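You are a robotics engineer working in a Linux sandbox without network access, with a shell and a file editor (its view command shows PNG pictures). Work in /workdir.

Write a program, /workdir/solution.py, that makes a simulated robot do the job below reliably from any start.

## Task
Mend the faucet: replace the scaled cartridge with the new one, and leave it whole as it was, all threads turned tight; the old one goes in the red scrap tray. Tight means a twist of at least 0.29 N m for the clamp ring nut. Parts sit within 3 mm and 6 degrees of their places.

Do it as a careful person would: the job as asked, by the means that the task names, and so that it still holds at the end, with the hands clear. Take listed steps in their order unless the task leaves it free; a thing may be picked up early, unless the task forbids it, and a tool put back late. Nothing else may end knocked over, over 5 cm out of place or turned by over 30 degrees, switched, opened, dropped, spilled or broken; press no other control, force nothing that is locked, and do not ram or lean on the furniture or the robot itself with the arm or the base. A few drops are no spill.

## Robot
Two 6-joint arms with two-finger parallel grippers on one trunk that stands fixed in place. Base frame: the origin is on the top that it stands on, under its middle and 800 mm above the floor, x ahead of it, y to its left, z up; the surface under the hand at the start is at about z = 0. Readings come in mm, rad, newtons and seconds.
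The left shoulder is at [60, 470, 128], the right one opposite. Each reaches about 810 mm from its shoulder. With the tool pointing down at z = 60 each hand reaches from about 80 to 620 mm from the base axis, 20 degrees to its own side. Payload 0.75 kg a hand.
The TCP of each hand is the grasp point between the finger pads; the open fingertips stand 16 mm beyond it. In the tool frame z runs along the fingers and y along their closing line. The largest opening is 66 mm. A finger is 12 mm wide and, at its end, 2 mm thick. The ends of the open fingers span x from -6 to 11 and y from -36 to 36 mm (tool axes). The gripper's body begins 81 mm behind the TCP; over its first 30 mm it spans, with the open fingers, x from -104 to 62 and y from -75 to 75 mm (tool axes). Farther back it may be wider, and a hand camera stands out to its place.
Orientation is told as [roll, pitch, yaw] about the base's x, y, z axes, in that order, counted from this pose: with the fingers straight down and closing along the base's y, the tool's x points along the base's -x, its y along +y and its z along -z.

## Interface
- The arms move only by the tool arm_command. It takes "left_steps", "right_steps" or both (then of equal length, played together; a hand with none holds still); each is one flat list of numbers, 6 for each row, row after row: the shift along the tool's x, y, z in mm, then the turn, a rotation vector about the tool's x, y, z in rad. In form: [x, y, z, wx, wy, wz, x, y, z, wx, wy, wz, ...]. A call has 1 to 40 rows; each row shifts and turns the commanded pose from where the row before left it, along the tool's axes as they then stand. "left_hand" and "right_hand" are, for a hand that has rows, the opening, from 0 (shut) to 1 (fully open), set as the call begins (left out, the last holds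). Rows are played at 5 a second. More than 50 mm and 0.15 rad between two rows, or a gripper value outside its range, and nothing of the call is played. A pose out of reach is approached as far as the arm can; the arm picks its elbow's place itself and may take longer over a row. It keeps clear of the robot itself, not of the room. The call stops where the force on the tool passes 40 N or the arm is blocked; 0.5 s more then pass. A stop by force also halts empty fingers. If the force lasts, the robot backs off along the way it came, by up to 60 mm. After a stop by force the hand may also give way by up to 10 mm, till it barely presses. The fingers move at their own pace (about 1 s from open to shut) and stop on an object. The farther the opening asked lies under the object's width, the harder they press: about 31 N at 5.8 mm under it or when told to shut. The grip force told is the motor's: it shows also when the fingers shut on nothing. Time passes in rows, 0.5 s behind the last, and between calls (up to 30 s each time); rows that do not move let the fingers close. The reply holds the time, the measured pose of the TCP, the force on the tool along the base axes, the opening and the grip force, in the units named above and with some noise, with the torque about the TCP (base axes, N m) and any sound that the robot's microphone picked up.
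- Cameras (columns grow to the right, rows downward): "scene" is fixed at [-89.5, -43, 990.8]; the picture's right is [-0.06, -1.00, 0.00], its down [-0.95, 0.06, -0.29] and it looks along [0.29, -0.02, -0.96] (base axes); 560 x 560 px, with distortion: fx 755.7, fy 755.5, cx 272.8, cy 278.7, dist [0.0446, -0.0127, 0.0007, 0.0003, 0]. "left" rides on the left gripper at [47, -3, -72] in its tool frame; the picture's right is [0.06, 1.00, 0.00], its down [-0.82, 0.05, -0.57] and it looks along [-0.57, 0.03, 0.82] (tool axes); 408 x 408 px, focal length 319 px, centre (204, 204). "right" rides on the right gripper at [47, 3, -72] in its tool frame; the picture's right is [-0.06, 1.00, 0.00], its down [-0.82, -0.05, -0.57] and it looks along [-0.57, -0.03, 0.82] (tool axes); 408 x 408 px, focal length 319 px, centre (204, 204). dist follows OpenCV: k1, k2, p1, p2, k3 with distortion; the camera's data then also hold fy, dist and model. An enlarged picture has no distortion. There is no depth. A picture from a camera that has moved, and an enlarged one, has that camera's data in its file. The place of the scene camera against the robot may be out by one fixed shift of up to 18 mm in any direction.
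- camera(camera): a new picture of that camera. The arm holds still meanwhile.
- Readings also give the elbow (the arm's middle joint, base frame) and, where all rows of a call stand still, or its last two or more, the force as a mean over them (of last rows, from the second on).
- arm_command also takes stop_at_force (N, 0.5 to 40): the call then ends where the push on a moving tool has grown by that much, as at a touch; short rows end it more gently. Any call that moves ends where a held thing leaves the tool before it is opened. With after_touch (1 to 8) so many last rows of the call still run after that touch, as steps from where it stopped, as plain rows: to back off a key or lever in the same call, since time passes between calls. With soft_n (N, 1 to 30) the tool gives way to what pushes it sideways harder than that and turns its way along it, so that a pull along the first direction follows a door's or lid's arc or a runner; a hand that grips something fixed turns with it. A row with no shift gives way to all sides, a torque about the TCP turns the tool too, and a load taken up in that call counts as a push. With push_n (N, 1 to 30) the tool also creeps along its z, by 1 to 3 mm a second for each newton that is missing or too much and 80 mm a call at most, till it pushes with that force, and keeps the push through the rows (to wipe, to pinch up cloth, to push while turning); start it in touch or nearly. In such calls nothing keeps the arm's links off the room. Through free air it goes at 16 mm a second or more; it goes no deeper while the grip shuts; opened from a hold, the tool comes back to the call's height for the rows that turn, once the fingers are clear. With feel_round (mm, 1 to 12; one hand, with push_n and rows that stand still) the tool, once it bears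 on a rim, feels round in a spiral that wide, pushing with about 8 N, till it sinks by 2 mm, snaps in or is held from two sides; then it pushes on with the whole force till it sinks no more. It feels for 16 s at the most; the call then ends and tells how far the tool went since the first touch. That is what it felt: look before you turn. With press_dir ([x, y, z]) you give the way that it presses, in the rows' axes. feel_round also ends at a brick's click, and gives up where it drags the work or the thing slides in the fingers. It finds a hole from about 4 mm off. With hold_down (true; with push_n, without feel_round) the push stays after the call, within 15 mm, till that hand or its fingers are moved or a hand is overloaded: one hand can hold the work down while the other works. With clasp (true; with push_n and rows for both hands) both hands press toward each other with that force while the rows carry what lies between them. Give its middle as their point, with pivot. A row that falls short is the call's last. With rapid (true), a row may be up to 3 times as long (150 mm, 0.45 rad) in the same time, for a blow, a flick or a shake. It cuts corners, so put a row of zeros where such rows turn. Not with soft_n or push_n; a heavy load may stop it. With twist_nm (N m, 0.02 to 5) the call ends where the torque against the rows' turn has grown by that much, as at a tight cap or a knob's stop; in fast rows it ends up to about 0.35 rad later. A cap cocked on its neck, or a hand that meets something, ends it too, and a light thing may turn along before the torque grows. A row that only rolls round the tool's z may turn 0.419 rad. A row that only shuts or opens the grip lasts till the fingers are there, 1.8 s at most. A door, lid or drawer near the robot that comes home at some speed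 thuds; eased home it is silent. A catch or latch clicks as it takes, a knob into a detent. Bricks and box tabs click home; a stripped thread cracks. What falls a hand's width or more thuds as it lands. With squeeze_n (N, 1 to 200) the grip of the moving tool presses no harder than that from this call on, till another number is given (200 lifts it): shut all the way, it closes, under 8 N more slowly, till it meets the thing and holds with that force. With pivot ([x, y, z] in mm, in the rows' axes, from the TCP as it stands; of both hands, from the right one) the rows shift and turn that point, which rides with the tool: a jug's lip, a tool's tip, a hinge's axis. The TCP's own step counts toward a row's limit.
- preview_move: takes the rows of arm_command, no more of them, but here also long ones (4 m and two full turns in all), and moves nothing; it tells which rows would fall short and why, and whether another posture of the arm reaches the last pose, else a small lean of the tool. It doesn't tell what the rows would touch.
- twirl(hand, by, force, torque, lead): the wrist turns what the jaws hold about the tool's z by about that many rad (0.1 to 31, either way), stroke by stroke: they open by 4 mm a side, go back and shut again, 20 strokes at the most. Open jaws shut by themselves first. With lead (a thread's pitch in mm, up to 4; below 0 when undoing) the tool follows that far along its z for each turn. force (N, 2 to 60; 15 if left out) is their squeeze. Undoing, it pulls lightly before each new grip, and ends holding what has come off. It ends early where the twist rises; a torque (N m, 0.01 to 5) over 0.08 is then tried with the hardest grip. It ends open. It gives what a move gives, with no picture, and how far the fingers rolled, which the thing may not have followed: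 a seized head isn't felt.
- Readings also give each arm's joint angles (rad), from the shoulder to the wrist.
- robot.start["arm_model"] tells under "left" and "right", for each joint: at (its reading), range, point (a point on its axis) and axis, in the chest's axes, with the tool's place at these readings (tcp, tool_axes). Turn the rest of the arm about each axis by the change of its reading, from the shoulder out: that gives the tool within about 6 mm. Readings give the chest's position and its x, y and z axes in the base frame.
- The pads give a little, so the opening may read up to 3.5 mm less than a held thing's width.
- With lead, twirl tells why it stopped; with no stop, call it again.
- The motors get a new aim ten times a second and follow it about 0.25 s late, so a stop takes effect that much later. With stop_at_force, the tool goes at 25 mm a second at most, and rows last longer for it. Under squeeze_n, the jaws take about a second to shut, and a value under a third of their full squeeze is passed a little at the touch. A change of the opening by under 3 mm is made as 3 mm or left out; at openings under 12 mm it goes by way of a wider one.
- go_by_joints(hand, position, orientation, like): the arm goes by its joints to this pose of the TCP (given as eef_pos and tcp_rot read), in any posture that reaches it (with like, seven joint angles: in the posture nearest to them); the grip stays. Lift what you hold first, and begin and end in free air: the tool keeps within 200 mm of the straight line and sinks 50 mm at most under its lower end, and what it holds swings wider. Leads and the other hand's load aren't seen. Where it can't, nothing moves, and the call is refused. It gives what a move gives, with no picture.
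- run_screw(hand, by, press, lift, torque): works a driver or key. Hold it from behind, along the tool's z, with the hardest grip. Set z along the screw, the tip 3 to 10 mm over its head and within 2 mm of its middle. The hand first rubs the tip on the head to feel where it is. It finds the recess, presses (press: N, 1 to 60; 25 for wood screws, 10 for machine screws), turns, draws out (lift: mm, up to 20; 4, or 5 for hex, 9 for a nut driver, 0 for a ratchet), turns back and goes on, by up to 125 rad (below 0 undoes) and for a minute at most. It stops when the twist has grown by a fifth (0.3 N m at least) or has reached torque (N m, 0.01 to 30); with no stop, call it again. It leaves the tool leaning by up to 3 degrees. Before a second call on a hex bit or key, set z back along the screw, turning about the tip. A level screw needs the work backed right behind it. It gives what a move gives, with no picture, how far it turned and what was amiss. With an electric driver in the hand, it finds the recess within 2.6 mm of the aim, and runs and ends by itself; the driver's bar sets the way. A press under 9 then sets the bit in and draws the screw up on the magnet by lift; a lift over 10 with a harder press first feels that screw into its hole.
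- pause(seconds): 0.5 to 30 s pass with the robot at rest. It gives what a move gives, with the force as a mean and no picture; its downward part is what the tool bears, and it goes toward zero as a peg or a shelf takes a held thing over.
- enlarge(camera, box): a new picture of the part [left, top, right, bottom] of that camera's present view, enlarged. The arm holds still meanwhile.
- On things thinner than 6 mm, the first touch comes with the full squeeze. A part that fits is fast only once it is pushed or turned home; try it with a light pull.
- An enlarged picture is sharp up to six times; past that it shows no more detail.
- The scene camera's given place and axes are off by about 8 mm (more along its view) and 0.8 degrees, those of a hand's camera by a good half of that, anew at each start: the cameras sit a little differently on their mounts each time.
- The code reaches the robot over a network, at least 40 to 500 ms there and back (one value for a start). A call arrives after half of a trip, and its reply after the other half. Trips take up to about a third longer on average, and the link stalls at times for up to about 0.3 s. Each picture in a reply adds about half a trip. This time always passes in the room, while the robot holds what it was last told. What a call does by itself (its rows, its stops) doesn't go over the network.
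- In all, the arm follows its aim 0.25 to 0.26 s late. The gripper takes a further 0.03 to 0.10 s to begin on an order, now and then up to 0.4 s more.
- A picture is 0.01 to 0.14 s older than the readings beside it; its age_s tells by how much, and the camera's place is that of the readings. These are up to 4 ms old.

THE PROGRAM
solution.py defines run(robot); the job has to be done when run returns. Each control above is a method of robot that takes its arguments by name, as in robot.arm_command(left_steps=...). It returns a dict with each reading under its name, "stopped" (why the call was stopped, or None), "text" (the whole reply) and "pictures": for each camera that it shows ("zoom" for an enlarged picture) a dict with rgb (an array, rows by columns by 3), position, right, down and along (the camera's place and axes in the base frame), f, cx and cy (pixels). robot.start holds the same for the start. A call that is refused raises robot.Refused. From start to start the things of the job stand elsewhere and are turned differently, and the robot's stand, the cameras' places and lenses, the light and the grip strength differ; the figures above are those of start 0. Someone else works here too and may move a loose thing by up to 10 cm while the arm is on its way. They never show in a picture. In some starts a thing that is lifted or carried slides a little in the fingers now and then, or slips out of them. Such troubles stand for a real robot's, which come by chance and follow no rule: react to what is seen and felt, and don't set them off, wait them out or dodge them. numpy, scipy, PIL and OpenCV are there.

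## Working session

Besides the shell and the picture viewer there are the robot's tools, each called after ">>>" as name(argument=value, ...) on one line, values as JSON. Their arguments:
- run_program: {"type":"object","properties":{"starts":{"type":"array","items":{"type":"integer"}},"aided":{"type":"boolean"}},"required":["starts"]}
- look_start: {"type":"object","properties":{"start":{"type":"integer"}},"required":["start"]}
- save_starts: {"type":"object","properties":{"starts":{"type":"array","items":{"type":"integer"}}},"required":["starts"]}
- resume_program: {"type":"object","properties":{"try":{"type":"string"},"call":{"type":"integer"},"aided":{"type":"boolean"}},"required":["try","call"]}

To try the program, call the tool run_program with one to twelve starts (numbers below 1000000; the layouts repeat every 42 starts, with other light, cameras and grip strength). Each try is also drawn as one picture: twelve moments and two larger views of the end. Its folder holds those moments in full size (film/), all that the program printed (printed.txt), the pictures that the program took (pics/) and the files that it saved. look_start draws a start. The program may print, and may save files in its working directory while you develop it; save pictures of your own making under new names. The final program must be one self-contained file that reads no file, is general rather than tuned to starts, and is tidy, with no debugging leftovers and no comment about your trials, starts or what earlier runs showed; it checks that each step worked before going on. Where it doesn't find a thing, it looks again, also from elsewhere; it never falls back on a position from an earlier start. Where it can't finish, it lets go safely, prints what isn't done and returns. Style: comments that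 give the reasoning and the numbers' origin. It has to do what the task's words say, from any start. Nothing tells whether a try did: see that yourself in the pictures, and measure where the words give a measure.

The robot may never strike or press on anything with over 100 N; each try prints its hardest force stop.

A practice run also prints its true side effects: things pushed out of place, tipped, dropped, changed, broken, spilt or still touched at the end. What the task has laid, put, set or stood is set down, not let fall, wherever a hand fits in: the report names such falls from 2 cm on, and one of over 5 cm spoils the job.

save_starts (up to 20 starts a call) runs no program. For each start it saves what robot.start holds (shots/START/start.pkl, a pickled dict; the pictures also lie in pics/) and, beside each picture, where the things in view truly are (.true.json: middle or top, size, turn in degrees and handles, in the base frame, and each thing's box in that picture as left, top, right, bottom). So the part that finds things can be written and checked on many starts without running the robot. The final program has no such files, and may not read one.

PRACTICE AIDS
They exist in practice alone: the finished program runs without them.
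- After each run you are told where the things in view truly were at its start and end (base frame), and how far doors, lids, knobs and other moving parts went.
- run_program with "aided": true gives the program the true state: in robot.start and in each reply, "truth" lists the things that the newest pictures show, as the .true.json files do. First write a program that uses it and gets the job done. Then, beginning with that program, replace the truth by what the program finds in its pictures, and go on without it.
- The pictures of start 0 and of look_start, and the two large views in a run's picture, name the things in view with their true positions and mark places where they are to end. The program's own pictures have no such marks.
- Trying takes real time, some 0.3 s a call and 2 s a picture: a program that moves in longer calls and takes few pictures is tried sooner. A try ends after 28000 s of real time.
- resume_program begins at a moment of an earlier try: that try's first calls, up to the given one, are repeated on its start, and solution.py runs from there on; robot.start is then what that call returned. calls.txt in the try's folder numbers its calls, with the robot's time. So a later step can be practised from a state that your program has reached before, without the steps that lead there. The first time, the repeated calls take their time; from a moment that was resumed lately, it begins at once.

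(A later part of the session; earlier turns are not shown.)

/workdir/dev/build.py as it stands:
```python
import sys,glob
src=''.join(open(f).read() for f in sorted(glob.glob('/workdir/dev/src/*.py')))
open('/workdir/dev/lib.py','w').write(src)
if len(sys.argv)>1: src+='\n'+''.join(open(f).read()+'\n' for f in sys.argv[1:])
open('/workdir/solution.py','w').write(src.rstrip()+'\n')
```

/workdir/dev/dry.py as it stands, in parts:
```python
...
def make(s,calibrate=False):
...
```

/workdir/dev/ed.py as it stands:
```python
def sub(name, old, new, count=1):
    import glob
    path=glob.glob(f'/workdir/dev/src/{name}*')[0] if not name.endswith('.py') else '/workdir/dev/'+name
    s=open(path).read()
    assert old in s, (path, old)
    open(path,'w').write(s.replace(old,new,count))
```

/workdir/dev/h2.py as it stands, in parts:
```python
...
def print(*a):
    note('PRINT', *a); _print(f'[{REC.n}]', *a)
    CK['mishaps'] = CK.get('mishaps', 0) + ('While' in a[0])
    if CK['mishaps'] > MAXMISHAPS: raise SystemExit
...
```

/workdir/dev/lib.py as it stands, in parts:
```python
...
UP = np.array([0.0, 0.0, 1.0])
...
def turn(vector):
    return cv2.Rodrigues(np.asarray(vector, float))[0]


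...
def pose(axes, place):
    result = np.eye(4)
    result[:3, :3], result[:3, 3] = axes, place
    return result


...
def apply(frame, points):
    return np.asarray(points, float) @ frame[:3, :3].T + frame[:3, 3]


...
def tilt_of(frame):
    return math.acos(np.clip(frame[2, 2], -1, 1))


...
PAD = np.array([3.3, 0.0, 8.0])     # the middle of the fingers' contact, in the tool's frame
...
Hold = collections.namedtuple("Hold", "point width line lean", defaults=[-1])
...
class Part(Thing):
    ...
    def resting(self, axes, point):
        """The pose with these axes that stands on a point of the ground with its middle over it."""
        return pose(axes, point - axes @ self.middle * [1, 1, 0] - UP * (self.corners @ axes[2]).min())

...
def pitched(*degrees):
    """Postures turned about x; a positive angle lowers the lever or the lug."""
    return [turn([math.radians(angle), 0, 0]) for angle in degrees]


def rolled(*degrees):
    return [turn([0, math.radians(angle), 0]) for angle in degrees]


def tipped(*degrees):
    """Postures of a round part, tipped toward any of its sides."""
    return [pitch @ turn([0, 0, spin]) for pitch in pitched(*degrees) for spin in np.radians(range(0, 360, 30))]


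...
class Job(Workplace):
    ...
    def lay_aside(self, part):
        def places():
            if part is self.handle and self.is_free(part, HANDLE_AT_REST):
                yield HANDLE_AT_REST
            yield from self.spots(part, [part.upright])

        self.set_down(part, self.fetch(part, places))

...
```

```bash
cd /workdir; cat dev/src/60_job.py
```

```text
# ---------------------------------------------------------------------------------------------
# The job
# ---------------------------------------------------------------------------------------------

STEM_TOP, BORE_TOP = 135.0, 94.0
THREAD = 19.0               # rad from the nut's seat to the end of its thread
LEAD = 1.5 / (2 * math.pi)  # mm per rad
STROKE = 2.45               # the wrist rolls this far either way, well inside its range
TIGHT = 0.29                # N m, as the task has it
TWIST = 0.38                # aimed at, for the reading's noise of 0.03; the fingers hold about 0.55


class Job(Workplace):
    """The steps. Each can be begun again from wherever a mishap has left things."""

    def __init__(self, robot):
        super().__init__(robot)
        self.nut_rise = 0.0         # over its seat, along the thread
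        self.nut_yaw = 0.0          # of the hand that turns it
        self.nut_turned = 0.0       # since it was put on
        self.nut_astray = False     # it missed the thread, and has to be put on anew

    def set_up(self):
        for arm in self.arms:
            self.park(arm)
            arm.model = None
        bench = self.find_board()
        self.pole.pose = inv(bench)
        for arm in self.arms:
            self.calibrate(arm, bench)
        # Each camera has the robot's own place only to a centimetre; their mean is better.
        benches = np.mean([bench] + [arm.model.bench() for arm in self.arms], 0)
        self.pole.pose = inv(flat_pose(benches[0, 3], benches[1, 3], heading(benches)))

    # Taking and putting

    def take(self, part, plan, sure=False):
        """Grips a part as planned. Returns False if a last look does not show it there."""
        arm, before = plan.arm, part.pose
        self.travel(arm, self.hover(arm, part.pose @ plan.grasp, self.around(part, part.pose)))
        if part in self.mounted:
            if not self.confirm_faucet(arm.view().picture):
                return False
        elif not sure and not self.confirm(part, arm.view().picture):
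            return False
        goal = part.pose @ plan.grasp
        self.failed.append(goal)        # until it has worked
        if norm(gap(part.pose, before)[:3]) > 3:
            arm.move(part.pose @ inv(before) @ arm.tool())
        arm.grip(plan.opening)
        arm.move(goal, 8.0)
        if abs(gap(goal, arm.tool())[2]) > 2.5:
            arm.slide(goal, 2)
        if arm.tool()[2, 3] < goal[2, 3] + 5:
            arm.settle(goal)
            arm.grip(0)
        # A square stem that is met askew reads up to 4.5 mm wider.
        if not -2.5 < arm.opening - plan.width < (5.5 if plan.width < 10 else 4.5):
            part.lost = part not in self.mounted
            raise Mishap("the fingers did not close on the %s" % part.name)
        self.failed.clear()
        # The pads centre the part and square it up; along them it stays where it stood.
        planned = inv(plan.grasp)
        arm.hold(part, nudged(planned, gap(inv(arm.tool()) @ part.pose, planned) * [1, 0, 1, 0, 1, 0]))
        return True

    def let_go(self, arm):
        """Opens the fingers no wider than needed, and draws the hand back."""
        bodies = self.obstacles() if arm.load is None else self.around(arm.load, arm.load.pose)
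        arm.relax()
        arm.grip(opened(arm.opening))
        tool = arm.tool()
        for back in (self.hover(arm, tool, bodies), shifted(tool, z=45), shifted(tool, z=25)):
            if back is not None and arm.line(tool, back, arm.q) is not None:
                arm.move(back, 10.0)
                break
        arm.grip(FULL_OPENING)

    def set_down(self, part, plan):
        """Lowers a part till it bears, lets go, and looks how it has come to rest."""
        arm = plan.arm
        self.travel(arm, shifted(plan.target, z=CLEARANCE) @ inv(arm.grasp))
        self.confirm_grasp(arm, arm.view().picture)
        goal = shifted(plan.target @ inv(arm.grasp), z=-7)
        if arm.slide(goal, 1.5):        # it may have slid up in the fingers, or the arm's model is out
            arm.slide(shifted(goal, z=-10), 1.5)
        if arm.tool()[2, 3] > goal[2, 3] + 24:
            raise Mishap("something is in the way under the %s" % part.name)
        touched = part.pose
        self.let_go(arm)
        part.pose = shifted(plan.target, *(touched - plan.target)[:2, 3])
        stands = plan.target is HANDLE_AT_REST or norm(plan.target[2, :3] - part.upright[2]) < 0.01
        if part is self.new or not (stands and self.confirm(part, arm.view().picture)):
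            self.search(part)       # it takes views from all round to find the lug, or a part that tipped

    def fetch(self, part, targets, mounting=False):
        """Gets a part in hand so that it can reach one of the poses that targets() lists."""
        past = []
        for _ in range(12):
            sure = False
            if part.lost:
                before = part.pose
                self.search(part)
                sure = norm(gap(part.pose, before)[:3]) < 2     # one view doubted what several confirm
            direct = first(self.plans(part, part.pose, targets(), mounting or part in self.mounted))
            past.append(part.pose)
            plan = direct or self.detour(part, targets, mounting, past)
            if plan.arm.load is not part and not self.take(part, plan, sure):
                continue
            if part in self.mounted:
                self.pull_off(plan.arm, part)
            elif direct:
                return plan
            else:
                self.set_down(part, plan)
        raise Mishap("the %s could not be got hold of" % part.name)

    def pull_off(self, arm, part):
        """Handle and dome pop off with 2 to 6 N. The nut is unscrewed, and then lifts freely."""
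        if part is self.nut:
            self.unscrew(arm)
        elif not arm.slide(shifted(arm.tool(), z=10), 14):
            raise Mishap("the %s does not come off" % part.name)
        self.mounted.remove(part)
        clear = flat_pose(*self.faucet.pose[:2, 3], heading(part.pose), self.clear_height(part))
        arm.move(clear @ inv(arm.grasp), 8.0)

    def clear_height(self, part):
        """The height of a part's foot at which it has just left the faucet."""
        return (BORE_TOP if part in (self.old, self.new) else STEM_TOP) + 7

    # The nut

    def turn_nut(self, arm, angle, lift=0.0):
        """Turns the hand about the faucet's axis, following the thread if it holds the nut."""
        start = shifted(self.seat_of(self.nut), z=self.nut.holds[0].point[2] + self.nut_rise)
        lead = LEAD if arm.load is not None else 0.0
        steps = np.linspace(0, angle, int(abs(angle) / 0.13) + 2)[1:]
        path = [arm.q]
        for step in steps:
            goal = down_pose(*start[:3, 3] + UP * lead * step, self.nut_yaw + step) @ pose(np.eye(3), -PAD)
            path.append(arm.solve(goal, path[-1]))
            if path[-1] is None:
                raise Mishap("the %s arm cannot turn the nut" % arm.side)
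        self.nut_yaw += angle
        self.nut_rise = np.clip(self.nut_rise + lead * angle, 0, LEAD * THREAD)
        arm.follow(path[1:], arm.give(lift))
        return goal

    def regrip_nut(self, arm, roll):
        """Lets go of the nut, winds the wrist to a roll, and grips again."""
        width = self.nut.holds[0].width
        arm.relax()
        arm.grip(width + 12)
        self.nut_yaw = heading(arm.tool())
        arm.settle(self.turn_nut(arm, roll - arm.roll()))
        arm.grip(0)
        if abs(arm.opening - width) > 2.5:
            raise Mishap("the fingers did not close on the nut")
        arm.hold(self.nut, inv(arm.tool()) @ shifted(self.seat_of(self.nut), z=self.nut_rise))

    def unscrew(self, arm):
        """The faucet is light enough to be lifted by its nut, so the pull waits for a spare stroke."""
        needed = math.ceil((THREAD - self.nut_rise / LEAD) / (2 * STROKE) - 0.01) + 1
        for stroke in range(1, needed + 5):
            self.regrip_nut(arm, -STROKE)
            self.turn_nut(arm, 2 * STROKE, 1.0)
            if stroke >= needed and arm.slide(shifted(arm.tool(), z=9), 5):
                return
        raise Mishap("the nut does not come off")

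    def tighten(self):
        """Screws the nut down, at the end in steps too short for the twist to outgrow the grip.

        The twist reading includes the wrist's friction, which the free run down the thread shows."""
        if self.nut_astray:
            self.put_on(self.nut)
        plan = first(self.plans(self.nut, self.nut.pose, [self.nut.pose], True))
        if plan is None or not self.take(self.nut, plan):
            raise Mishap("the nut is not within reach where it was")
        arm, free, twist, seated = plan.arm, [0.15] * 3, 0.0, False
        self.regrip_nut(arm, STROKE)
        while twist < TWIST and self.nut_turned < 2 * THREAD:
            if arm.roll() < -STROKE + 0.2:
                self.regrip_nut(arm, STROKE)
            step = 0.04 if seated else 0.18 if self.nut_turned > THREAD - 2.5 else 0.58
            self.turn_nut(arm, -step, -3.0 if self.nut_turned < 2 * math.pi else -1.0)
            self.nut_turned += step
            twist = arm.twist - np.median(free)
            if twist < 0.15:
                free.append(arm.twist)
            else:
                seated = self.nut_turned > THREAD - 2.5
                if twist > TIGHT:       # at rest the friction fades from the reading, which adds a margin
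                    twist = np.mean([arm.twist, arm.wait().twist, arm.wait().twist]) - np.median(free)
        self.let_go(arm)
        self.nut_astray = not THREAD - 4 < self.nut_turned < 2 * THREAD
        if self.nut_astray:
            raise Mishap("the nut stopped after %.1f turns, not 3" % (self.nut_turned / (2 * math.pi)))
        self.nut.pose = self.seat_of(self.nut)
        print("The nut is tight: %.2f N m after %.1f turns." % (twist, self.nut_turned / (2 * math.pi)))

    # The steps

    def find_spare(self):
        """Makes sure of the tray and the new cartridge before anything is taken apart."""
        self.search_tray()
        self.search(self.new)

    def lay_aside(self, part):
        def places():
            if part is self.handle and self.is_free(part, HANDLE_AT_REST):
                yield HANDLE_AT_REST
            yield from self.spots(part, [part.upright])

        self.set_down(part, self.fetch(part, places))

    def is_free(self, part, where):
        return all(np.isinf(thing.lift(apply(where, part.bulk), 15.0)).all() for thing in self.known(part))

    def scrap(self):
        """Sets the scaled cartridge down in the middle of the tray, standing or else lying."""
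        def places():
            floor = self.tray.pose[:3, 3] + UP * TRAY_FLOOR
            postures = [self.old.upright] if tilt_of(self.old.pose) < 0.9 else self.old.reposes
            for axes, yaw in itertools.product(postures, TURNS):
                yield self.old.resting(turn([0, 0, bearing(self.old.pose) + yaw]) @ axes, floor)

        for _ in range(6):
            sure = False
            if self.tray.lost:
                before = self.tray.pose
                self.search_tray()
                sure = norm(gap(self.tray.pose, before)[:3]) < 8    # it was only hidden by hand and load
            if self.old.lost:
                self.search(self.old)
            if self.is_scrapped():
                return
            plan = self.fetch(self.old, places)
            self.travel(plan.arm, shifted(plan.target, z=40) @ inv(plan.arm.grasp))
            if sure or self.confirm(self.tray, plan.arm.view().picture):
                self.set_down(self.old, plan)
        raise Mishap("the scaled cartridge is not in the tray")

    def is_scrapped(self):
        """Whether the scaled cartridge is down on the tray's floor, with its middle well inside."""
        in_tray = inv(self.tray.pose) @ self.old.pose
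        return (not self.holder(self.old) and apply(in_tray, self.old.corners)[:, 2].min() < TRAY_FLOOR + 4
                and np.abs(apply(in_tray, UP * 25)[:2]).max() < 42)

    def put_on(self, part):
        """Brings a part over the faucet and sets it home. A round one may be turned any way."""
        yaws = TURNS if part in (self.nut, self.dome) else [0.0]
        plan = self.fetch(part, lambda: [self.seat_of(part) @ flat_pose(0, 0, yaw) for yaw in yaws], True)
        arm, yaw = plan.arm, inv(self.seat_of(part)) @ plan.target
        over = shifted(yaw, z=self.clear_height(part) - part.seat)
        self.travel(arm, shifted(self.seat_of(part) @ over, z=CLEARANCE - 7) @ inv(arm.grasp))
        picture = arm.view().picture
        if not self.confirm_faucet(picture):
            raise Mishap("the faucet is no longer where it stood")
        self.confirm_grasp(arm, picture)
        arm.move(self.seat_of(part) @ over @ inv(arm.grasp))
        arm.settle(self.seat_of(part) @ over @ inv(arm.grasp), arm.grasp[:3, 3])
        rise = LEAD * THREAD if part is self.nut else 0.0       # the nut comes to rest on its thread
        home = shifted(self.seat_of(part) @ yaw, z=rise)
        if not self.press_home(arm, home):
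            self.lay_aside(part)        # there it is measured and taken anew
            part.lost = True
            raise Mishap("the %s does not go home" % part.name)
        self.let_go(arm)
        self.mounted.append(part)
        part.pose = home
        if part is self.nut:
            self.nut_rise, self.nut_turned, self.nut_astray = rise, 0.0, False
        if part is self.handle:
            self.check_handle(arm.view().picture)

    def check_handle(self, picture):
        """The handle stays turned as it was pushed on. 3 mm at its middle are 5 degrees, and one
        picture tells its turn to within 1.5."""
        home = self.handle.pose
        match = fit_turn(self.handle, [self.sight(picture, self.handle)], home, ANY_WAY[:3] / 5)
        askew = math.degrees(abs(gap(match.pose, home)[5]))
        if match.quality > FAIR and askew > 3.5:
            raise Mishap("the handle sits %.0f degrees askew" % askew)

    def press_home(self, arm, home):
        """Lowers the load to a pose. Dome and handle are pushed on till they are heard to snap."""
        part = arm.load
        for _ in range(4):
            arm.slide(shifted(home, z=-7) @ inv(arm.grasp), 3, 5.0, "snap")
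            if "snap" not in arm.sounds and part.pose[2, 3] > home[2, 3] + 4:
                self.confirm_grasp(arm, arm.view().picture)     # it may merely have slid in the fingers
            if "snap" in arm.sounds or part.pose[2, 3] < home[2, 3] + 4:
                break
            arm.feel(home @ inv(arm.grasp))
        else:
            return False
        if part not in (self.dome, self.handle):
            return True
        if "snap" not in arm.sounds:
            arm.slide(shifted(home, z=-12) @ inv(arm.grasp), 16, 5.0, "snap")
        return "snap" in arm.sounds

    def finish(self):
        """Takes the hands away, and looks once more that the scaled cartridge is in the tray."""
        picture = self.overview()
        for thing in (self.tray, self.old):
            self.confirm(thing, picture)
        self.scrap()
        for arm in self.arms:
            self.park(arm)

    def recover(self):
        """After a mishap: a hand keeps only what is loose, and else opens and goes aside."""
        for arm in self.arms:
            if arm.parked or arm.model is None:
                continue
            if arm.load in self.mounted or (arm.load is None and arm.opening < FULL_OPENING - 2):
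                self.let_go(arm)
            else:
                arm.relax()
        for part in self.mounted:
            part.pose, part.lost = shifted(self.seat_of(part), z=self.nut_rise * (part is self.nut)), False
        for arm in self.arms:
            if arm.load is None:
                self.park(arm)

    def give_up(self):
        """Sets down what a hand still holds, and takes the hands away, each as far as it can."""
        for arm in self.arms:
            with contextlib.suppress(Mishap, self.robot.Refused):
                self.recover()
                part = arm.load
                if part is not None:
                    spots = self.spots(part, [part.upright] + part.reposes)
                    plan = first(self.plans(part, part.pose, spots, False))
                    if plan is not None:
                        self.set_down(part, plan)
            with contextlib.suppress(Mishap, self.robot.Refused):
                if arm.load is not None:        # no free place is in reach: straight down, then
                    arm.slide(shifted(arm.tool(), z=-arm.tool()[2, 3]), 1.5)
                    self.let_go(arm)
            with contextlib.suppress(Mishap, self.robot.Refused):
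                self.park(arm)


def run(robot):
    job = Job(robot)
    steps = [("find the faucet", job.set_up),
             ("find the tray and the new cartridge", job.find_spare),
             ("take off the handle", lambda: job.lay_aside(job.handle)),
             ("take off the dome cover", lambda: job.lay_aside(job.dome)),
             ("take off the clamp ring nut", lambda: job.lay_aside(job.nut)),
             ("put the scaled cartridge in the tray", job.scrap),
             ("put in the new cartridge", lambda: job.put_on(job.new)),
             ("put on the clamp ring nut", lambda: job.put_on(job.nut)),
             ("tighten the clamp ring nut", job.tighten),
             ("put on the dome cover", lambda: job.put_on(job.dome)),
             ("put on the handle", lambda: job.put_on(job.handle)),
             ("take the hands away and check the tray", job.finish)]
    for index, (name, step) in enumerate(steps):
        for attempt in range(6):
            try:
                if attempt:
                    job.recover()
                step()
                break
            except (Mishap, robot.Refused) as mishap:
                print("While trying to %s: %s." % (name, mishap))
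        else:
            job.give_up()
            print("Not done: " + "; ".join(name for name, _ in steps[index:]) + ".")
            return
    print("The faucet is mended.")
```

```bash
cd /workdir; cat dev/src/50_arm.py; cat dev/t2.py dev/dry.py dev/hook1.py dev/h2.py dev/drops.py dev/tr.sh
```

```text
# ---------------------------------------------------------------------------------------------
# Moving a soft arm
# ---------------------------------------------------------------------------------------------

def hand_shape(opening):
    """Balls (x, y, z, radius) that take in the hand: fingers, rail, both cameras and the wrist."""
    finger = np.array([[3, 1, 11, 5], [3, 2, 2, 8], [3, 5, -12, 12], [-6, 8, -32, 14], [12, 8, -32, 14],
                       [-16, 11, -56, 16], [16, 11, -56, 16], [0, 11, -72, 18]]) + [0, opening / 2, 0, 0]
    rail = [[x, y, -98, 17] for x in (-12, 12) for y in range(-60, 61, 20)]
    cameras = [[48, 0, -86, 17]] + [[x, y, z, 20] for x, z in ((-75, -106), (-106, -116)) for y in (-12, 12)]
    wrist = [[-10, 0, z, 48] for z in (-150, -200)]
    return np.vstack([finger, finger * [1, -1, 1, 1], rail, cameras, wrist])


def loaded_shape(opening, part, grasp):
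    return np.vstack([hand_shape(opening), np.c_[apply(grasp, part.bulk), np.zeros(len(part.bulk))]])


class Arm:
    """One arm, steered joint by joint, so that sag, friction and pushes can be allowed for.

    A joint is a spring between its aim and where it is. It trails the aim by its sag plus a band
    of friction in the direction of travel, and presses by whatever the aim lies beyond that."""

    STIFFNESS = np.array([60.0, 130.0, 100.0, 10.0, 37.0, 10.0])        # N m / rad
    SAG = np.array([0, -2.5, -2.5, 0, 0, 0]) * 1e-3                     # rad per N m of weight
    BAND = np.array([4.5, 11.5, 8.5, 3, 2.5, 5]) * 1e-3                 # rad
    REACH = 600             # shoulder to wrist; the arm is straight at 606
    FOOT = 110              # nearer to its own first axis, the robot will not take a hand

    def __init__(self, robot, side):
        self.robot, self.side = robot, side
        self.sign = 1 if side == "left" else -1
        self.chain = Chain(robot.start, side)
        self.load = self.grasp = self.width = None      # the part in hand, its pose in the tool's frame
        self.sounds = ""
        self.read(robot.start)
        self.mount = inv(self.chain.forward(self.q)) @ Picture(robot.start["pictures"][side]).pose
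        self.model = None
        self.aim, self.commanded = self.q.copy(), self.chain.forward(self.q)
        self.way = np.zeros(6)                  # the direction in which each joint was last driven
        self.parked = False

    def read(self, reply):
        told = pose(Rotation.from_euler("xyz", reply[self.side + "_tcp_rot"]).as_matrix() @ TOOL_DOWN,
                    reply[self.side + "_eef_pos"])
        joints = np.array(reply[self.side + "_joint angles"])[JOINTS]
        self.q = self.chain.inverse(told, joints)       # the pose is told more finely than the joints
        if self.q is None:
            self.q = joints
        self.opening = reply[self.side + "_width"]
        self.force = np.array(reply[self.side + "_contact_force"])
        self.twist = reply[self.side + "_moment"][2]
        self.sounds += str(reply.get("heard") or "")
        if self.load is not None:
            self.load.pose = self.tool() @ self.grasp

    def roll(self):
        """The last joint's angle, counted anticlockwise from above; the arms are mirror images."""
        return self.sign * self.q[5]

    def tool(self):
        return self.model.tool(self.q)

    def shape(self):
        if self.load is None:
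            return hand_shape(self.opening)
        return loaded_shape(self.opening, self.load, self.grasp)

    def limbs(self):
        """Rough solids round the links and the hand, which are about 90 mm thick, in the base frame."""
        tool, points, _ = self.chain.links(self.q)
        knots = [box(*np.c_[point - 45, point + 45]) for point in (*points, tool[:3, 3])]
        return [np.vstack(pair) for pair in zip(knots, knots[1:])]

    def effort(self, q):
        """A price for a posture: the arm is at its best unstretched and with the tool upright."""
        tool, points, _ = self.chain.links(q)
        lean = math.pi - tilt_of(tool)
        stretch = max(0.0, norm(points[4] - self.chain.shoulder) - 480)
        return (4 + lean) * lean + 0.3 * abs(q[5]) + stretch / 70 + 0.2 * self.parked

    def solve(self, tool, near=None, spare=0.0):
        """The joint readings for a true pose, or None unless it is reached with `spare` mm left."""
        tip, wrist = apply(self.model.bench() @ tool, [[0, 0, 0], [0, 0, -200]])
        from_foot = min(norm((point - self.chain.points[0])[:2]) for point in (tip, wrist))
        if norm(wrist - self.chain.shoulder) > self.REACH - spare or from_foot < self.FOOT + spare:
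            return None
        if near is None:        # start from a posture that faces the goal, with the elbow up
            x, y = (wrist - self.chain.shoulder)[:2]
            near = np.array([math.atan2(y, x) * self.chain.axes[0, 2], 0.2, 1.5, 0.0, 1.4, 0.0])
            now = self.chain.forward(near)
            near[5] = self.chain.links(near)[2][5] @ turn_vector((self.model.bench() @ tool @ inv(now))[:3, :3])
        q = self.model.readings_for(tool, near)
        if q is None:
            return None
        q[5] = wrap(q[5])
        room = np.r_[q - self.chain.limits[:, 0], self.chain.limits[:, 1] - q, 1.5 - abs(q[3]), q[4] - 0.2]
        return q if room.min() > 0.04 + spare / 150 else None       # the last two keep off the wrist's flip

    def reaches(self, tool, spare):
        return self.solve(tool, None, spare) is not None

    def lag(self, q, way):
        return self.SAG * self.chain.weight_torques(q) + self.BAND * way

    def jump(self, told):
        """Goes to a pose as the robot reads it. This also makes the commanded pose known."""
        angles = Rotation.from_matrix(told[:3, :3] @ TOOL_DOWN).as_euler("xyz")
        self.read(self.robot.go_by_joints(hand=self.side, position=told[:3, 3].tolist(),
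                                          orientation=angles.tolist()))
        self.aim, self.commanded = self.chain.inverse(told, self.q), told

    def play(self, aims, **options):
        """Drives the joints' aims through a list."""
        rows, reached, last, commanded = [], [], self.aim, self.commanded
        for aim in aims:
            step = gap(self.chain.forward(aim), self.chain.forward(last))
            count = int(max(norm(step[:3]) / 42, norm(step[3:]) / 0.135, abs(aim[5] - last[5]) / 0.135)) + 1
            for share in np.arange(1, count + 1) / count:
                between = last + share * (aim - last)
                row = inv(commanded) @ self.chain.forward(between)
                # The robot keeps a row to 0.1 mm and 0.01 degrees; the next row makes up the rest.
                shift, spin = row[:3, 3].round(1), np.radians(np.degrees(turn_vector(row[:3, :3])).round(2))
                commanded = commanded @ pose(turn(spin), shift)
                rows.append(np.r_[shift, spin])
                reached.append((between, commanded))
            last = aim
        self.parked = False
        for done in range(0, len(rows), 40):
            options[self.side + "_steps"] = np.ravel(rows[done:done + 40]).tolist()
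            reply = self.robot.arm_command(**options)
            self.read(reply)
            self.aim, self.commanded = reached[done:done + 40][-1]
            stopped = reply["stopped"] or ("out of reach" in reply["text"] and "a pose was out of its reach")
            if stopped:     # the robot now holds the arm where it is
                self.way = np.zeros(6)
                self.aim = self.q + self.lag(self.q, self.way)
                self.commanded = self.chain.forward(self.aim)
            if self.load is not None and self.opening < self.width - 4:
                part, self.load = self.load, None
                part.lost = True
                raise Mishap("the %s slipped out of the fingers" % part.name)
            if stopped:
                raise Mishap("the %s arm was stopped: %s" % (self.side, stopped))

    def follow(self, path, extra=0.0):
        """Drives the joints themselves along a list of angles."""
        aims, last = [], self.q
        for q in path:
            self.way = np.where(np.abs(q - last) > 0.0012, np.sign(q - last), self.way)
            aims.append(q + self.lag(q, self.way) + extra)
            last = q
        self.play(aims + aims[-1:] * 2)

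    def line(self, start, goal, q, stride=15.0, spare=0.0):
        """Joint angles along the short, straight way between two true poses; None if out of reach."""
        step, path = gap(goal, start), []
        count = int(max(norm(step[:3]) / stride, norm(step[3:]) / 0.12)) + 1
        for share in np.arange(1, count + 1) / count:
            q = self.solve(nudged(start, share * step), q, spare)
            if q is None:
                return None
            path.append(q)
        return path

    def move(self, goal, stride=15.0):
        path = self.line(self.tool(), goal, self.q, stride)
        if path is None:
            raise Mishap("a pose is out of the %s arm's reach" % self.side)
        self.follow(path)

    def trim(self, goal, point):
        """Puts a point of the tool over its goal with the wrist alone, which has little friction."""
        tool = self.tool()
        slopes = self.chain.jacobian(self.q + self.model.offsets(self.q))[:, 3:]
        spin = self.model.bench()[:3, :3].T @ slopes[3:]
        shift = self.model.bench()[:3, :3].T @ slopes[:3] + np.cross(spin.T, tool[:3, :3] @ point).T
        miss = np.r_[(apply(goal, point) - apply(tool, point))[:2], gap(goal, tool)[3:] @ tool[:3, 2]]
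        step = np.r_[0, 0, 0, np.linalg.lstsq(np.vstack([shift[:2], tool[:3, 2] @ spin]), miss, rcond=0.001)[0]]
        step = np.clip(step, -0.03, 0.03) * (np.abs(step) > [1, 1, 1, 0.0015, 0.0015, 0.008])
        way = np.where(step != 0, np.sign(step), self.way)
        aim = self.aim + 0.6 * (step + self.BAND * (way - self.way))
        self.way = way
        self.play([aim] * 2)

    def settle(self, goal, point=PAD, within=0.8):
        """Closes in on a pose until a point of the tool is over its place within so many mm."""
        q = self.solve(goal, self.q)
        if q is None:
            raise Mishap("a pose is out of the %s arm's reach" % self.side)
        self.way[:3] = 0        # aims in the middle of the bands, so that the big joints do not creep
        self.play([np.r_[(q + self.lag(q, self.way))[:3], self.aim[3:]]] * 2)
        misses = []
        for _ in range(5):
            tool = self.tool()
            misses.append(norm((apply(goal, point) - apply(tool, point))[:2]))
            if misses[-1] < within and abs(gap(goal, tool)[5]) < 0.02:
                break
            if len(misses) > 2 and misses[-1] > max(misses[-3], 2.0):       # something holds the hand
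                break
            self.trim(goal, point)

    def relax(self):
        """Takes off whatever the arm presses with."""
        self.way = np.zeros(6)
        self.play([self.q + self.lag(self.q, self.way)] * 2)

    def give(self, force):
        """How far the aims must lead for the tool to push up with this force (N)."""
        return self.chain.jacobian(self.q)[2] * force * 1e-3 / self.STIFFNESS

    def slide(self, goal, most, stride=4.0, until=None):
        """Goes straight up or down to a pose in short steps, pushing harder where it sticks.

        Returns whether it got there, or heard the sound `until`, with no more than `most` N."""
        height, force, self.sounds = self.tool()[2, 3], 0.0, ""
        sense = np.sign(goal[2, 3] - height)
        for _ in range(60):
            left = sense * (goal[2, 3] - height)
            if left < 1.0 or (until and until in self.sounds):
                return True
            ahead = shifted(goal, z=-sense * max(0.0, left - stride))
            q, further = self.solve(ahead, self.q), self.solve(shifted(ahead, z=-1), self.q)
            if q is None or further is None:
                raise Mishap("a pose is out of the %s arm's reach" % self.side)
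            self.way = np.clip(sense * (q - further) / 0.0005, -1, 1)
            self.play([q + self.lag(q, self.way) + self.give(sense * force)] * 2)
            gained, height = sense * (self.tool()[2, 3] - height), self.tool()[2, 3]
            if gained > 0.7:
                force = max(0.0, force - 0.4 * max(0.0, gained - 2))        # the arm gives 0.4 N / mm
            elif until and until in self.sounds:
                return True
            elif force >= most or abs(self.force[2]) > 31:                  # the robot stops at 40 N
                break
            else:
                force = min(most, force + 1.5 + 0.15 * force)
        return False

    def feel(self, goal):
        """Circles and twists a little while bearing down, so that a part on a rim finds its way in."""
        level, path = shifted(goal, z=self.tool()[2, 3] - goal[2, 3]), []
        for angle in np.linspace(0, 4 * math.pi, 25)[1:]:
            step = np.r_[2.2 * math.cos(angle), 2.2 * math.sin(angle), 0, 0, 0, 0.15 * math.sin(1.5 * angle)]
            path.append(self.solve(nudged(level, math.sin(angle / 4) * step), self.q))
        self.follow([q for q in path if q is not None], self.give(-4.0))

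    def wait(self):
        self.read(self.robot.pause(seconds=0.5))
        return self

    def hold(self, part, grasp):
        self.load, self.grasp, self.width = part, grasp, self.opening
        part.pose = self.tool() @ grasp

    def grip(self, opening):
        self.load = None
        self.play([self.aim] * 2, **{self.side + "_hand": opening / FULL_OPENING})

    def view(self, covers=()):
        view = View(photograph(self.robot, self.side), self.q, self.opening, covers)
        self.model.place(view)
        return view
from dry import *
lib.is_from_above=lambda tool: tool[2,2]<-0.1 and abs(tool[2,1])<0.76
def TL(T): return f"z{T[2,3]:.0f} l{180-tilt_of(T)*57.3:.0f}{'F' if T[2,0]<0 else 'R'}"
for s in (29,30,0,17):
    J=make(s); h=J.handle; J.mounted.remove(h)
    h.holds=[Hold(np.array([0,y,z]),15.5,[1,0,0]) for y,z in ((-34,16.5),(-45,18),(-55,19.5),(-66,21))]
    for yaw in (-51,130):
        h.pose=h.resting(turn([0,0,math.radians(yaw)])@pitched(183)[0],np.array([-7,167,9.]))
        ways=J.ways_to_take(h,h.pose,False); res=set()
        for pl,q in ways:
            if tilt_of(h.pose@pl.grasp)>math.radians(180-25): continue
            J.ways_to_take=lambda *a:[(pl,q)]
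            for ang in (-56,):
                p=list(itertools.islice(J.plans(h,h.pose,itertools.islice(J.spots(h,pitched(ang)),36),False),5))
                if p: p0=p[0]; res.add(f"y{apply(pl.grasp,PAD)[1]:.0f}:{pl.arm.side[0]} {TL(h.pose@pl.grasp)}>{TL(p0.target@pl.grasp)} n{len(p)}")
        del J.ways_to_take
        print(s,J.f,yaw,len(ways),ways[0][0].opening,sorted(res))
"""Kinematic dry run of the whole job: perfect arms and perception."""
import sys,pickle,json,time; sys.path.insert(0,'/workdir/dev')
import lib
from lib import *
np.set_printoptions(precision=0,suppress=True,linewidth=200)
class Refused(Exception): pass
class R:
    Refused=Refused
def layout(s):
    d={}
    for cam in ('scene','left','right'):
        for t in json.load(open(f'/workdir/shots/{s}/pics/000_{cam}.true.json'))['things']: d.setdefault(t['name'],t)
    f=np.array(d['dome cover']['centre'][:2]); n=d['new cartridge']
    c=np.array(n['centre'])-[*f,0]; yaw=math.radians(n['yaw']+90)
    return f,c,yaw,n['tilt']
out=[]; rows=[0]
def play(a,aims,**k):
    for aim in aims:
        rows[0]+=int(max(norm(gap(a.chain.forward(aim),a.chain.forward(a.aim))[:3])/42,abs(aim-a.aim).max()/.135))+1; a.aim=aim
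    rows[0]+=3
    a.q=a.aim.copy(); a.parked=False; a.twist=0.15
    h=k.get(a.side+'_hand')
    if h is not None: a.opening=h*66 if h else a.expect
    if a.load is not None: a.load.pose=a.tool()@a.grasp
def jump(a,T): a.q=a.aim=a.chain.inverse(T,a.q)
def slide(a,goal,most,stride=4,until=None):
    down=goal[2,3]<a.tool()[2,3]; a.sounds=''
    if down: goal=shifted(goal,z=7); a.sounds='snap'
    a.move(goal); return not down
class V: picture=1
Arm.play,Arm.jump,Arm.slide,Arm.lag,Arm.view,Arm.wait=play,jump,slide,(lambda a,q,w:0*q),(lambda a,c=():V),(lambda a:a)
Arm.give=lambda a,f:0.0
lib.print=lambda *a:None
def make(s,calibrate=False):
    f,c,yaw,tilt=layout(s%42); r=R(); r.start=pickle.load(open(f'/workdir/shots/{s%42}/start.pkl','rb'))
    J=Job(r); out.clear(); rows[0]=0
    for a in J.arms: J.park(a); a.model=Calibration(a.chain,a.mount,flat_pose(*f))
    J.pole.pose=inv(flat_pose(*f)); J.f=f
    for a in J.arms if calibrate else ():
        for x,y,z,yw in VIEWPOINTS:
            J.travel(a,first(g for g in (down_pose(x,a.sign*(y+d),z,a.sign*(yw-math.pi/2)) for d in range(0,400,20)) if a.solve(g,None,SPARE) is not None))
    J.tray.pose,J.tray.lost=flat_pose(100,-230,0,9),False
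    if tilt>45: T=J.new.resting(turn([0,0,yaw+math.pi])@rolled(90)[0],c*[1,1,0])
    else: T=flat_pose(*c[:2],yaw,9)
    J.new.pose,J.new.lost=T,False
    def search(p):
        n=len(J.look_around(np.minimum(p.centre(),[999,999,50]))); out.append(f'<{n}>'); p.lost=False
        if any(norm(p.pose[2,:3]-a[2])<.01 for a in p.rightings):
            p.pose=p.resting(turn([0,0,bearing(p.pose)])@p.upright,p.centre()*[1,1,0]+UP*9)
    J.search=search
    J.overview=lambda:[J.park(a) for a in J.arms]; J.confirm=lambda t,p:True; J.confirm_faucet=lambda p:True; J.confirm_grasp=lambda a,p:None; Job.check_handle=lambda *a: None
    take=J.take
    def take2(part,plan,sure=False):
        plan.arm.expect=plan.width; T=part.pose@plan.grasp; G=plan.target@plan.grasp
        out.append(f"{part.name.split()[0][:3]}:{plan.arm.side[0]}{180-tilt_of(T)*57.3:.0f}/{180-tilt_of(G)*57.3:.0f}w{plan.width:.0f}{plan.target[:2,3]}t{tilt_of(plan.target)*57.3:.0f}")
        return take(part,plan)
    J.take=take2
    tn=J.turn_nut
    def tn2(a,ang,lift=0):
        g=tn(a,ang,lift)
        if J.nut_turned>19: a.twist=0.7
        return g
    J.turn_nut=tn2
    return J
def dry(s,verbose=False):
    t=time.time(); J=make(s,True)
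    steps=[lambda:J.search(J.new)]+[lambda p=p:J.lay_aside(p) for p in (J.handle,J.dome,J.nut)]+[J.scrap,lambda:J.put_on(J.new),lambda:J.put_on(J.nut),J.tighten,lambda:J.put_on(J.dome),lambda:J.put_on(J.handle),J.finish]
    try:
        for i,st in enumerate(steps): st()
        res='ok'
    except Mishap as e: res=f'FAIL {i} {e}'
    print(s,J.f,res,f'{time.time()-t:.0f}s sim {rows[0]/5:.0f}',' '.join(out) if verbose or res!='ok' else '',flush=True)
    return J
if __name__=='__main__':
    for s in sys.argv[1:]: dry(int(s.rstrip('v')),s.endswith('v'))

FROM=('044_start4061','lay_aside_handle'); STOP_AT='lay_aside_dome'; MAXCLOCK=1292+450
_ins=install
def install():
    _ins(); make=Job.__init__
    def make2(self,robot):
        make(self,robot); self.failed=[]; g=make_handle(); h=self.handle; h.rightings,h.reposes,h.holds,h.attitudes=g.rightings,g.reposes,g.holds,g.attitudes
        for a in self.arms:
            a.read(robot.start); a.jump(a.chain.forward(a.q)); a.parked=True
        self.mounted.remove(self.handle); self.handle.lost=True; self.handle.pose=flat_pose(-20,170,0,20)
    Job.__init__=make2


# ---- development harness ----
import pickle, os, time, sys, types, traceback
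np.set_printoptions(precision=1, suppress=True, linewidth=220)
LOG, TRACE, SHOTS, CK = [], [], [], {}
class Rec:
    def __init__(s, robot, n=0):
        s._r = robot; s.start = robot.start; s.Refused = robot.Refused; s.n = n; s.last = robot.start; s.truth = {}; s.fresh = {}
        for t in robot.start.get('truth') or []: s.truth[t['name']] = t
    def __getattr__(s, name):
        if name.startswith('_'): raise AttributeError(name)
        f = getattr(s._r, name)
        def g(**k):
            s.n += 1
            t0 = time.time()
            try: r = f(**k)
            except s.Refused as e: note('REFUSED', name, e); raise
            if 'clock' in r: s.last = r
            if r.get('truth'): s.fresh = {t['name']: t for t in r['truth']}; s.truth.update(s.fresh)
            LOG.append(dict(n=s.n, real=time.time() - t0, name=name, args=k, r={a: b for a, b in r.items() if a != 'pictures'}))
            if r.get('heard'): note('heard', r['heard'])
            if r.get('stopped'): note('STOPPED', r['stopped'])
            if r.get('clock', 0) > MAXCLOCK: note('ABORT clock'); raise SystemExit
            return r
        return g
    def __reduce__(s): return (dict, ())
REC = JOB = None
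def note(*a):
    TRACE.append(f"{REC.n:4d} {REC.last.get('clock', 0):5.0f} " + ' '.join(str(x) for x in a))
def P(T): return 'None' if T is None else f"{T[:3,3].round(1)} b{bearing(T)*57.3:.0f} t{tilt_of(T)*57.3:.0f}"
def TL(T): return f"{T[:3,3].round(1)} y{heading(T)*57.3:.0f} l{180-tilt_of(T)*57.3:.1f}"
NAMES = {'handle': 'faucet handle', 'scrap tray': 'red scrap tray', 'faucet': 'faucet body'}
def TR(th, T=None):
    T = th.pose if T is None else T
    t = REC.fresh.get(NAMES.get(th.name, th.name))
    if t is None or T is None or JOB.pole.pose is None: return ''
    o = np.round(inv(JOB.pole.pose)[:2, 3] / 50) * 50
    return f"| true c{np.array(t['centre']) - [*o, 0]} b{wrap(math.radians(t['yaw'] + 90))*57.3:.0f} t{t['tilt']} (mine c{apply(T, th.middle).round(1)})"
def patch(cls, name, after=None, before=None):
    f = getattr(cls, name)
    def g(self, *a, **k):
        if before: before(self, *a, **k)
        r = f(self, *a, **k)
        if after: after(self, r, *a, **k)
        return r
    setattr(cls, name, g)
def shot(tag, p, **k):
    SHOTS.append(dict(n=REC.n, tag=tag, rgb=p.rgb.astype(np.uint8), f=p.f, centre=p.centre, cam=p.pose.copy(), hidden=p.hidden.copy(), truth=REC.fresh,
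        things={t.name: (t.pose, t.lost) for t in JOB.things}, pole=JOB.pole.pose, **k))
_best = best; _fit = fit_pose; LAST = {}
def fit_pose(*a, **k):
    LAST['fit'] = r = _fit(*a, **k); return r
def best(*a, **k):
    LAST['best'] = r = _best(*a, **k); return r
_align = align; LASTAL = [0]
def align(*a, **k):
    r = _align(*a, **k); LASTAL[0] = (len(r), int((np.abs(r[:, 0]) < 46).sum())); return r
_print = print
def print(*a):
    note('PRINT', *a); _print(f'[{REC.n}]', *a)
    CK['mishaps'] = CK.get('mishaps', 0) + ('While' in a[0])
    if CK['mishaps'] > MAXMISHAPS: raise SystemExit
def AS(a): return f"{a.side[0]} {TL(a.tool())} w{a.opening:.1f} F{a.force} M{a.twist}"
def install():
    W = Workplace
    patch(W, 'calibrate', lambda s, r, a, b: note('calib', a.side, f'misfit {a.model.misfit():.3f}', [len(v.edges[0]) for v in a.model.views], 'off', (a.model.x[:6]*1000).round(), 'mount', a.model.x[6:9], 'bench', P(a.model.bench()), 'told', P(b)))
    patch(W, 'confirm', lambda s, r, t, p: note('confirm', t.name, r, f"q{LAST['fit'].quality:.2f}", P(t.pose), TR(t)), lambda s, t, p: shot('confirm ' + t.name, p))
    patch(W, 'spot', lambda s, r, p: note('spot', r[:, :2].round().tolist()), lambda s, p: shot('spot', p))
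    def id0(s, t, sights, near, reach):
        LAST['t'] = time.process_time()
        for g in sights: shot('look ' + t.name, g.picture, near=near, reach=reach)
    patch(W, 'identify', lambda s, r, t, sights, near, reach: note('identify', t.name, len(sights), 'near', near, f"q{r.quality:.2f} w{r.weight:.0f} {time.process_time() - LAST['t']:.0f}s", P(r.pose), TR(t, r.pose)), id0)
    patch(W, 'confirm_faucet', lambda s, r, p: note('faucet', r, LASTAL[0], P(s.faucet.pose), TR(s.faucet)), lambda s, p: shot('faucet', p))
    def cg0(s, a, p): CK['g'] = a.load.pose; shot('grasp ' + a.load.name, p, tool=a.tool())
    patch(W, 'confirm_grasp', lambda s, r, a, p: note('grasp', a.load.name, f"q{LAST['best'].quality:.2f}", 'step', gap(a.load.pose, CK['g']) * [1, 1, 1, 57.3, 57.3, 57.3], TR(a.load)), cg0)
    patch(W, 'detour', lambda s, r, t, *a: note('detour', t.name, 'to', P(r.target), 'leans', TL(t.pose @ r.grasp), TL(r.target @ r.grasp)))
    patch(Job, 'take', lambda s, r, t, pl, sure=False: note('take', t.name, r, 'SURE' * bool(sure), AS(pl.arm), 'grip', REC.last[pl.arm.side + '_finger_force'], 'to', P(pl.target)))
    patch(Job, 'let_go', None, lambda s, a: note('let_go', AS(a)))
    patch(Job, 'turn_nut', lambda s, r, a, ang, lift=0: note('turn', f'{ang:.2f}', AS(a)) if abs(ang) not in (0.18, 0.58) or a.twist > 0.27 else None)
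    patch(Arm, 'slide', lambda a, r, g, *k, **kw: note('slide', r, f'goal {g[2,3]:.1f}', AS(a)))
    patch(Arm, 'feel', lambda a, r, g: note('feel', AS(a)))
    patch(Arm, 'settle', lambda a, r, g, point=PAD, within=0: note('settle', (apply(a.tool(), point) - apply(g, point)).round(1), AS(a)))
    def follow(a, r, path, extra=0.0):
        if len(path) > 3 and np.ndim(extra) == 0: note('  follow', len(path), 'miss', gap(a.tool(), a.model.tool(path[-1]))[:3], AS(a))
    patch(Arm, 'follow', follow)
    init = Job.__init__
    def make(self, robot):
        global JOB
        JOB = self
        if RESUME: self.__dict__.update(RESUME.__dict__); self.robot = robot; [setattr(a, 'robot', robot) for a in self.arms]
        else: init(self, robot); self.faucet.name = 'faucet'; self.faucet.middle = np.array([0, -25., 50])
    Job.__init__ = make
    for name in STEPS:
        def wrapstep(name=name, f=getattr(Job, name)):
            def g(self, *a):
                key = name + ''.join('_' + x.name.split()[0] for x in a)
                if RESUME and not CK.get('on'):
                    if key != CK['from']: return
                    CK['on'] = True
                elif key not in CK:
                    CK[key] = 1; _register()
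                    for arm in self.arms:
                        if arm.model: arm.model.views = []; arm.model.fingers = arm.model.fingers and (1,)
                    pickle.dump((REC.n, self), open(f'ck_{key}.pkl', 'wb'))
                note('==', key)
                if key == STOP_AT: raise SystemExit
                return f(self, *a)
            return g
        setattr(Job, name, wrapstep())
STEPS = ['set_up', 'find_spare', 'lay_aside', 'scrap', 'put_on', 'tighten', 'finish']
def _register():
    m = types.ModuleType('lib'); m.__dict__.update(globals()); sys.modules['lib'] = m
    for v in list(globals().values()):
        if isinstance(v, type) and v.__module__ in ('<run_path>', 'solution', '__main__', 'builtins') and v.__name__ in globals() and v not in (dict, list):
            try: v.__module__ = 'lib'
            except TypeError: pass
MAXCLOCK = 2600; MAXMISHAPS = 5; RESUME = None; FROM = None; STOP_AT = None
_run = run
def run(robot):
    global REC, RESUME
    n = 0
    if FROM:
        _register(); n, RESUME = pickle.load(open(f'/workdir/runs/{FROM[0]}/ck_{FROM[1]}.pkl', 'rb')); CK['from'] = FROM[1]
    REC = Rec(robot, n); install(); t = time.process_time()
    try: _run(REC)
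    except SystemExit: pass
    except Exception: note(traceback.format_exc()); _print(traceback.format_exc()[-900:])
    finally:
        note('cpu', round(time.process_time() - t))
        open('trace.txt', 'w').write('\n'.join(TRACE) + '\n'); pickle.dump(LOG, open('log.pkl', 'wb')); pickle.dump(SHOTS, open('shots.pkl', 'wb'))

# ---- deliberate drops during the real job (development only) ----
_follow0 = Arm.follow
def _drop_follow(arm, path, extra=0.0):
    part = arm.load
    if part is not None and np.ndim(extra) == 0 and len(path) > 9 and part not in JOB.mounted:
        if 'rng' not in CK:
            CK['rng'] = np.random.default_rng(int(REC.start['pictures']['scene']['rgb'].sum() % 99973) + SEED)
            CK['carry'] = 0; CK['when'] = set(CK['rng'].choice(10, NDROPS, replace=False).tolist())
        CK['carry'] += 1
        if CK['carry'] - 1 in CK['when'] or (part.name in ALWAYS and part.name not in CK):
            CK[part.name] = 1
            k = int(CK['rng'].integers(2, len(path) - 1))
            _follow0(arm, path[:k]); note('DROP', part.name, P(part.pose))
            arm.load = None; part.lost = True
            arm.play([q + arm.lag(q, arm.way) for q in (path[k:k + 2] or path[-1:] * 2)], **{arm.side + '_hand': 1.0})
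            raise Mishap('DROPPED ' + part.name)
    return _follow0(arm, path, extra)
Arm.follow = _drop_follow
SEED = 0; NDROPS = 3; ALWAYS = (); MAXCLOCK = 3500; MAXMISHAPS = 8
#!/bin/bash
# short trace
grep -E "${2:-identify|detour|take|PRINT|DROP|grasp|confirm|STOP|==|RESULT}" /workdir/runs/$1/trace.txt | sed 's/  */ /g; s/near \[[^]]*\]//; s/ (mine.*//; s/F\[.*grip [0-9.]*//; s/\[ /[/g; s/\.[0-9]*\([] ]\)/\1/g; s/ to \[.*t[0-9]*$//' | cut -c1-${3:-150}
```

```bash
cd /workdir/dev; export OMP_NUM_THREADS=1; cat ed.py; cat > e7.py <<'EOF'
from ed import sub
sub('35', """    holds = [Hold(UP * 12, 35, [1, 0, 0], 0), Hold(UP * 12, 35, None)]
""", """    # Only the hub's foot, which stands 9 mm proud of the lever, can be gripped along the lever.
    holds = [Hold(UP * 12, 35, [1, 0, 0], 0), Hold(UP * 12, 35, None), Hold(UP * 0, 35, [0, 1, 0])]
""")
sub('35', """    # Off its rest it leans over the hub's rim onto the end of the lever. By its centre of mass, it
    # tips upright from a roll of 60 degrees; set on its hub with the lever raised, it rolls on its side.
""", """    # Off its rest it leans over the hub's rim onto the end of the lever. By its centre of mass, it
    # tips upright from a roll of 60 degrees. Upside down, it lies pitched by 183.
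""")
sub('35', "[tipped(-90)[i] for i in (1, -1, 0)])", "rolled(90, -90) + pitched(183))")
EOF
python3 e7.py; cd ..; python3 dev/build.py; cd dev; cat > t2.py <<'EOF'
from dry import *
def TL(T): return f"z{T[2,3]:.0f} l{180-tilt_of(T)*57.3:.0f}{'F' if T[2,0]<0 else 'R'} s{T[2,1]:.2f}"
s=int(sys.argv[1])
for yaw in range(-180,180,60):
    J=make(s); h=J.handle; J.mounted.remove(h); t=time.time()
    h.pose=h.resting(turn([0,0,math.radians(yaw)])@pitched(183)[0],np.array([-7,167,9.]))
    tk=J.take; log=[]
    def take(part,plan,sure=False):
        log.append(f"{plan.arm.side[0]} p{apply(plan.grasp,PAD)} w{plan.width} {TL(part.pose@plan.grasp)}>{TL(plan.target@plan.grasp)} t{tilt_of(plan.target)*57.3:.0f}")
        return tk(part,plan)
    J.take=take
    try: J.lay_aside(h); res='ok'
    except Mishap as e: res=str(e)
    print(s,yaw,res,f'{time.time()-t:.0f}s',' | '.join(log),flush=True)
EOF
nproc; for s in 29 0; do timeout 500 python3 t2.py $s > o$s.txt 2>&1 & done; wait; cat o29.txt o0.txt | cut -c1-330
```

```text
def sub(name, old, new, count=1):
    import glob
    path=glob.glob(f'/workdir/dev/src/{name}*')[0] if not name.endswith('.py') else '/workdir/dev/'+name
    s=open(path).read()
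    assert old in s, (path, old)
    open(path,'w').write(s.replace(old,new,count))
1
29 -180 ok 12s l p[0. 0. 0.] w35 z35 l45R s-0.05>z35 l45F s0.00 t90 | l p[0. 0. 0.] w35 z35 l11F s0.00>z28 l59F s0.00 t42 | l p[ 0.  0. 12.] w35 z34 l5F s0.00>z28 l11R s0.00 t0
29 -120 ok 11s l p[0. 0. 0.] w35 z35 l45R s-0.05>z35 l45F s0.00 t90 | l p[0. 0. 0.] w35 z35 l11F s0.00>z28 l59F s0.00 t42 | l p[ 0.  0. 12.] w35 z34 l5F s0.00>z28 l11R s0.00 t0
29 -60 ok 97s l p[ 0.  0. 12.] w35 z27 l3R s0.00>z27 l3R s0.00 t177 | l p[0. 0. 0.] w35 z36 l34R s-0.05>z34 l56F s0.00 t90 | l p[0. 0. 0.] w35 z35 l-0R s0.00>z24 l48R s0.00 t42 | l p[ 0.  0. 12.] w35 z33 l9R s0.14>z29 l11F s0.00 t0
29 0 ok 12s l p[0. 0. 0.] w35 z39 l45F s0.05>z30 l45R s0.00 t90 | l p[0. 0. 0.] w35 z35 l-0R s0.00>z24 l48R s0.00 t42 | l p[ 0.  0. 12.] w35 z33 l9R s0.14>z29 l11F s0.00 t0
29 60 ok 12s l p[0. 0. 0.] w35 z39 l45F s-0.05>z30 l45R s0.00 t90 | l p[0. 0. 0.] w35 z35 l-0R s0.00>z24 l48R s0.00 t42 | l p[ 0.  0. 12.] w35 z33 l5R s-0.00>z29 l11F s0.00 t0
29 120 ok 12s l p[0. 0. 0.] w35 z35 l45R s-0.05>z35 l45F s0.00 t90 | l p[0. 0. 0.] w35 z35 l11F s0.00>z28 l59F s0.00 t42 | l p[ 0.  0. 12.] w35 z34 l5F s0.00>z28 l11R s0.00 t0
0 -180 ok 12s l p[0. 0. 0.] w35 z35 l45R s-0.05>z35 l45F s0.00 t90 | l p[0. 0. 0.] w35 z35 l11F s0.00>z28 l59F s0.00 t42 | l p[ 0.  0. 12.] w35 z34 l5F s0.00>z28 l11R s0.00 t0
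0 -120 ok 12s l p[0. 0. 0.] w35 z35 l45R s-0.05>z35 l45F s0.00 t90 | l p[0. 0. 0.] w35 z35 l11F s0.00>z28 l59F s0.00 t42 | l p[ 0.  0. 12.] w35 z33 l9R s0.14>z29 l11F s0.00 t0
0 -60 ok 14s l p[0. 0. 0.] w35 z37 l23R s-0.05>z33 l67F s0.00 t90 | l p[0. 0. 0.] w35 z35 l-0R s0.00>z24 l48R s0.00 t42 | l p[ 0.  0. 12.] w35 z33 l5R s0.00>z29 l11F s0.00 t0
0 0 ok 20s l p[0. 0. 0.] w35 z39 l45F s0.05>z30 l45R s0.00 t90 | l p[0. 0. 0.] w35 z35 l-0R s0.00>z24 l48R s0.00 t42 | l p[ 0.  0. 12.] w35 z33 l5R s-0.00>z29 l11F s0.00 t0
0 60 ok 15s l p[0. 0. 0.] w35 z39 l45F s-0.05>z30 l45R s0.00 t90 | l p[0. 0. 0.] w35 z35 l-0R s0.00>z24 l48R s0.00 t42 | l p[ 0.  0. 12.] w35 z33 l5R s0.00>z29 l11F s0.00 t0
0 120 ok 13s l p[0. 0. 0.] w35 z35 l45R s-0.05>z35 l45F s0.00 t90 | l p[0. 0. 0.] w35 z35 l11F s0.00>z28 l59F s0.00 t42 | l p[ 0.  0. 12.] w35 z34 l5F s0.00>z28 l11R s0.00 t0
```

```bash
cd /workdir; sed -i 's/MAXCLOCK=1292+450/MAXCLOCK=1292+700/' dev/hook1.py; python3 dev/build.py dev/h2.py dev/hook1.py
```

```text
(no output)
```

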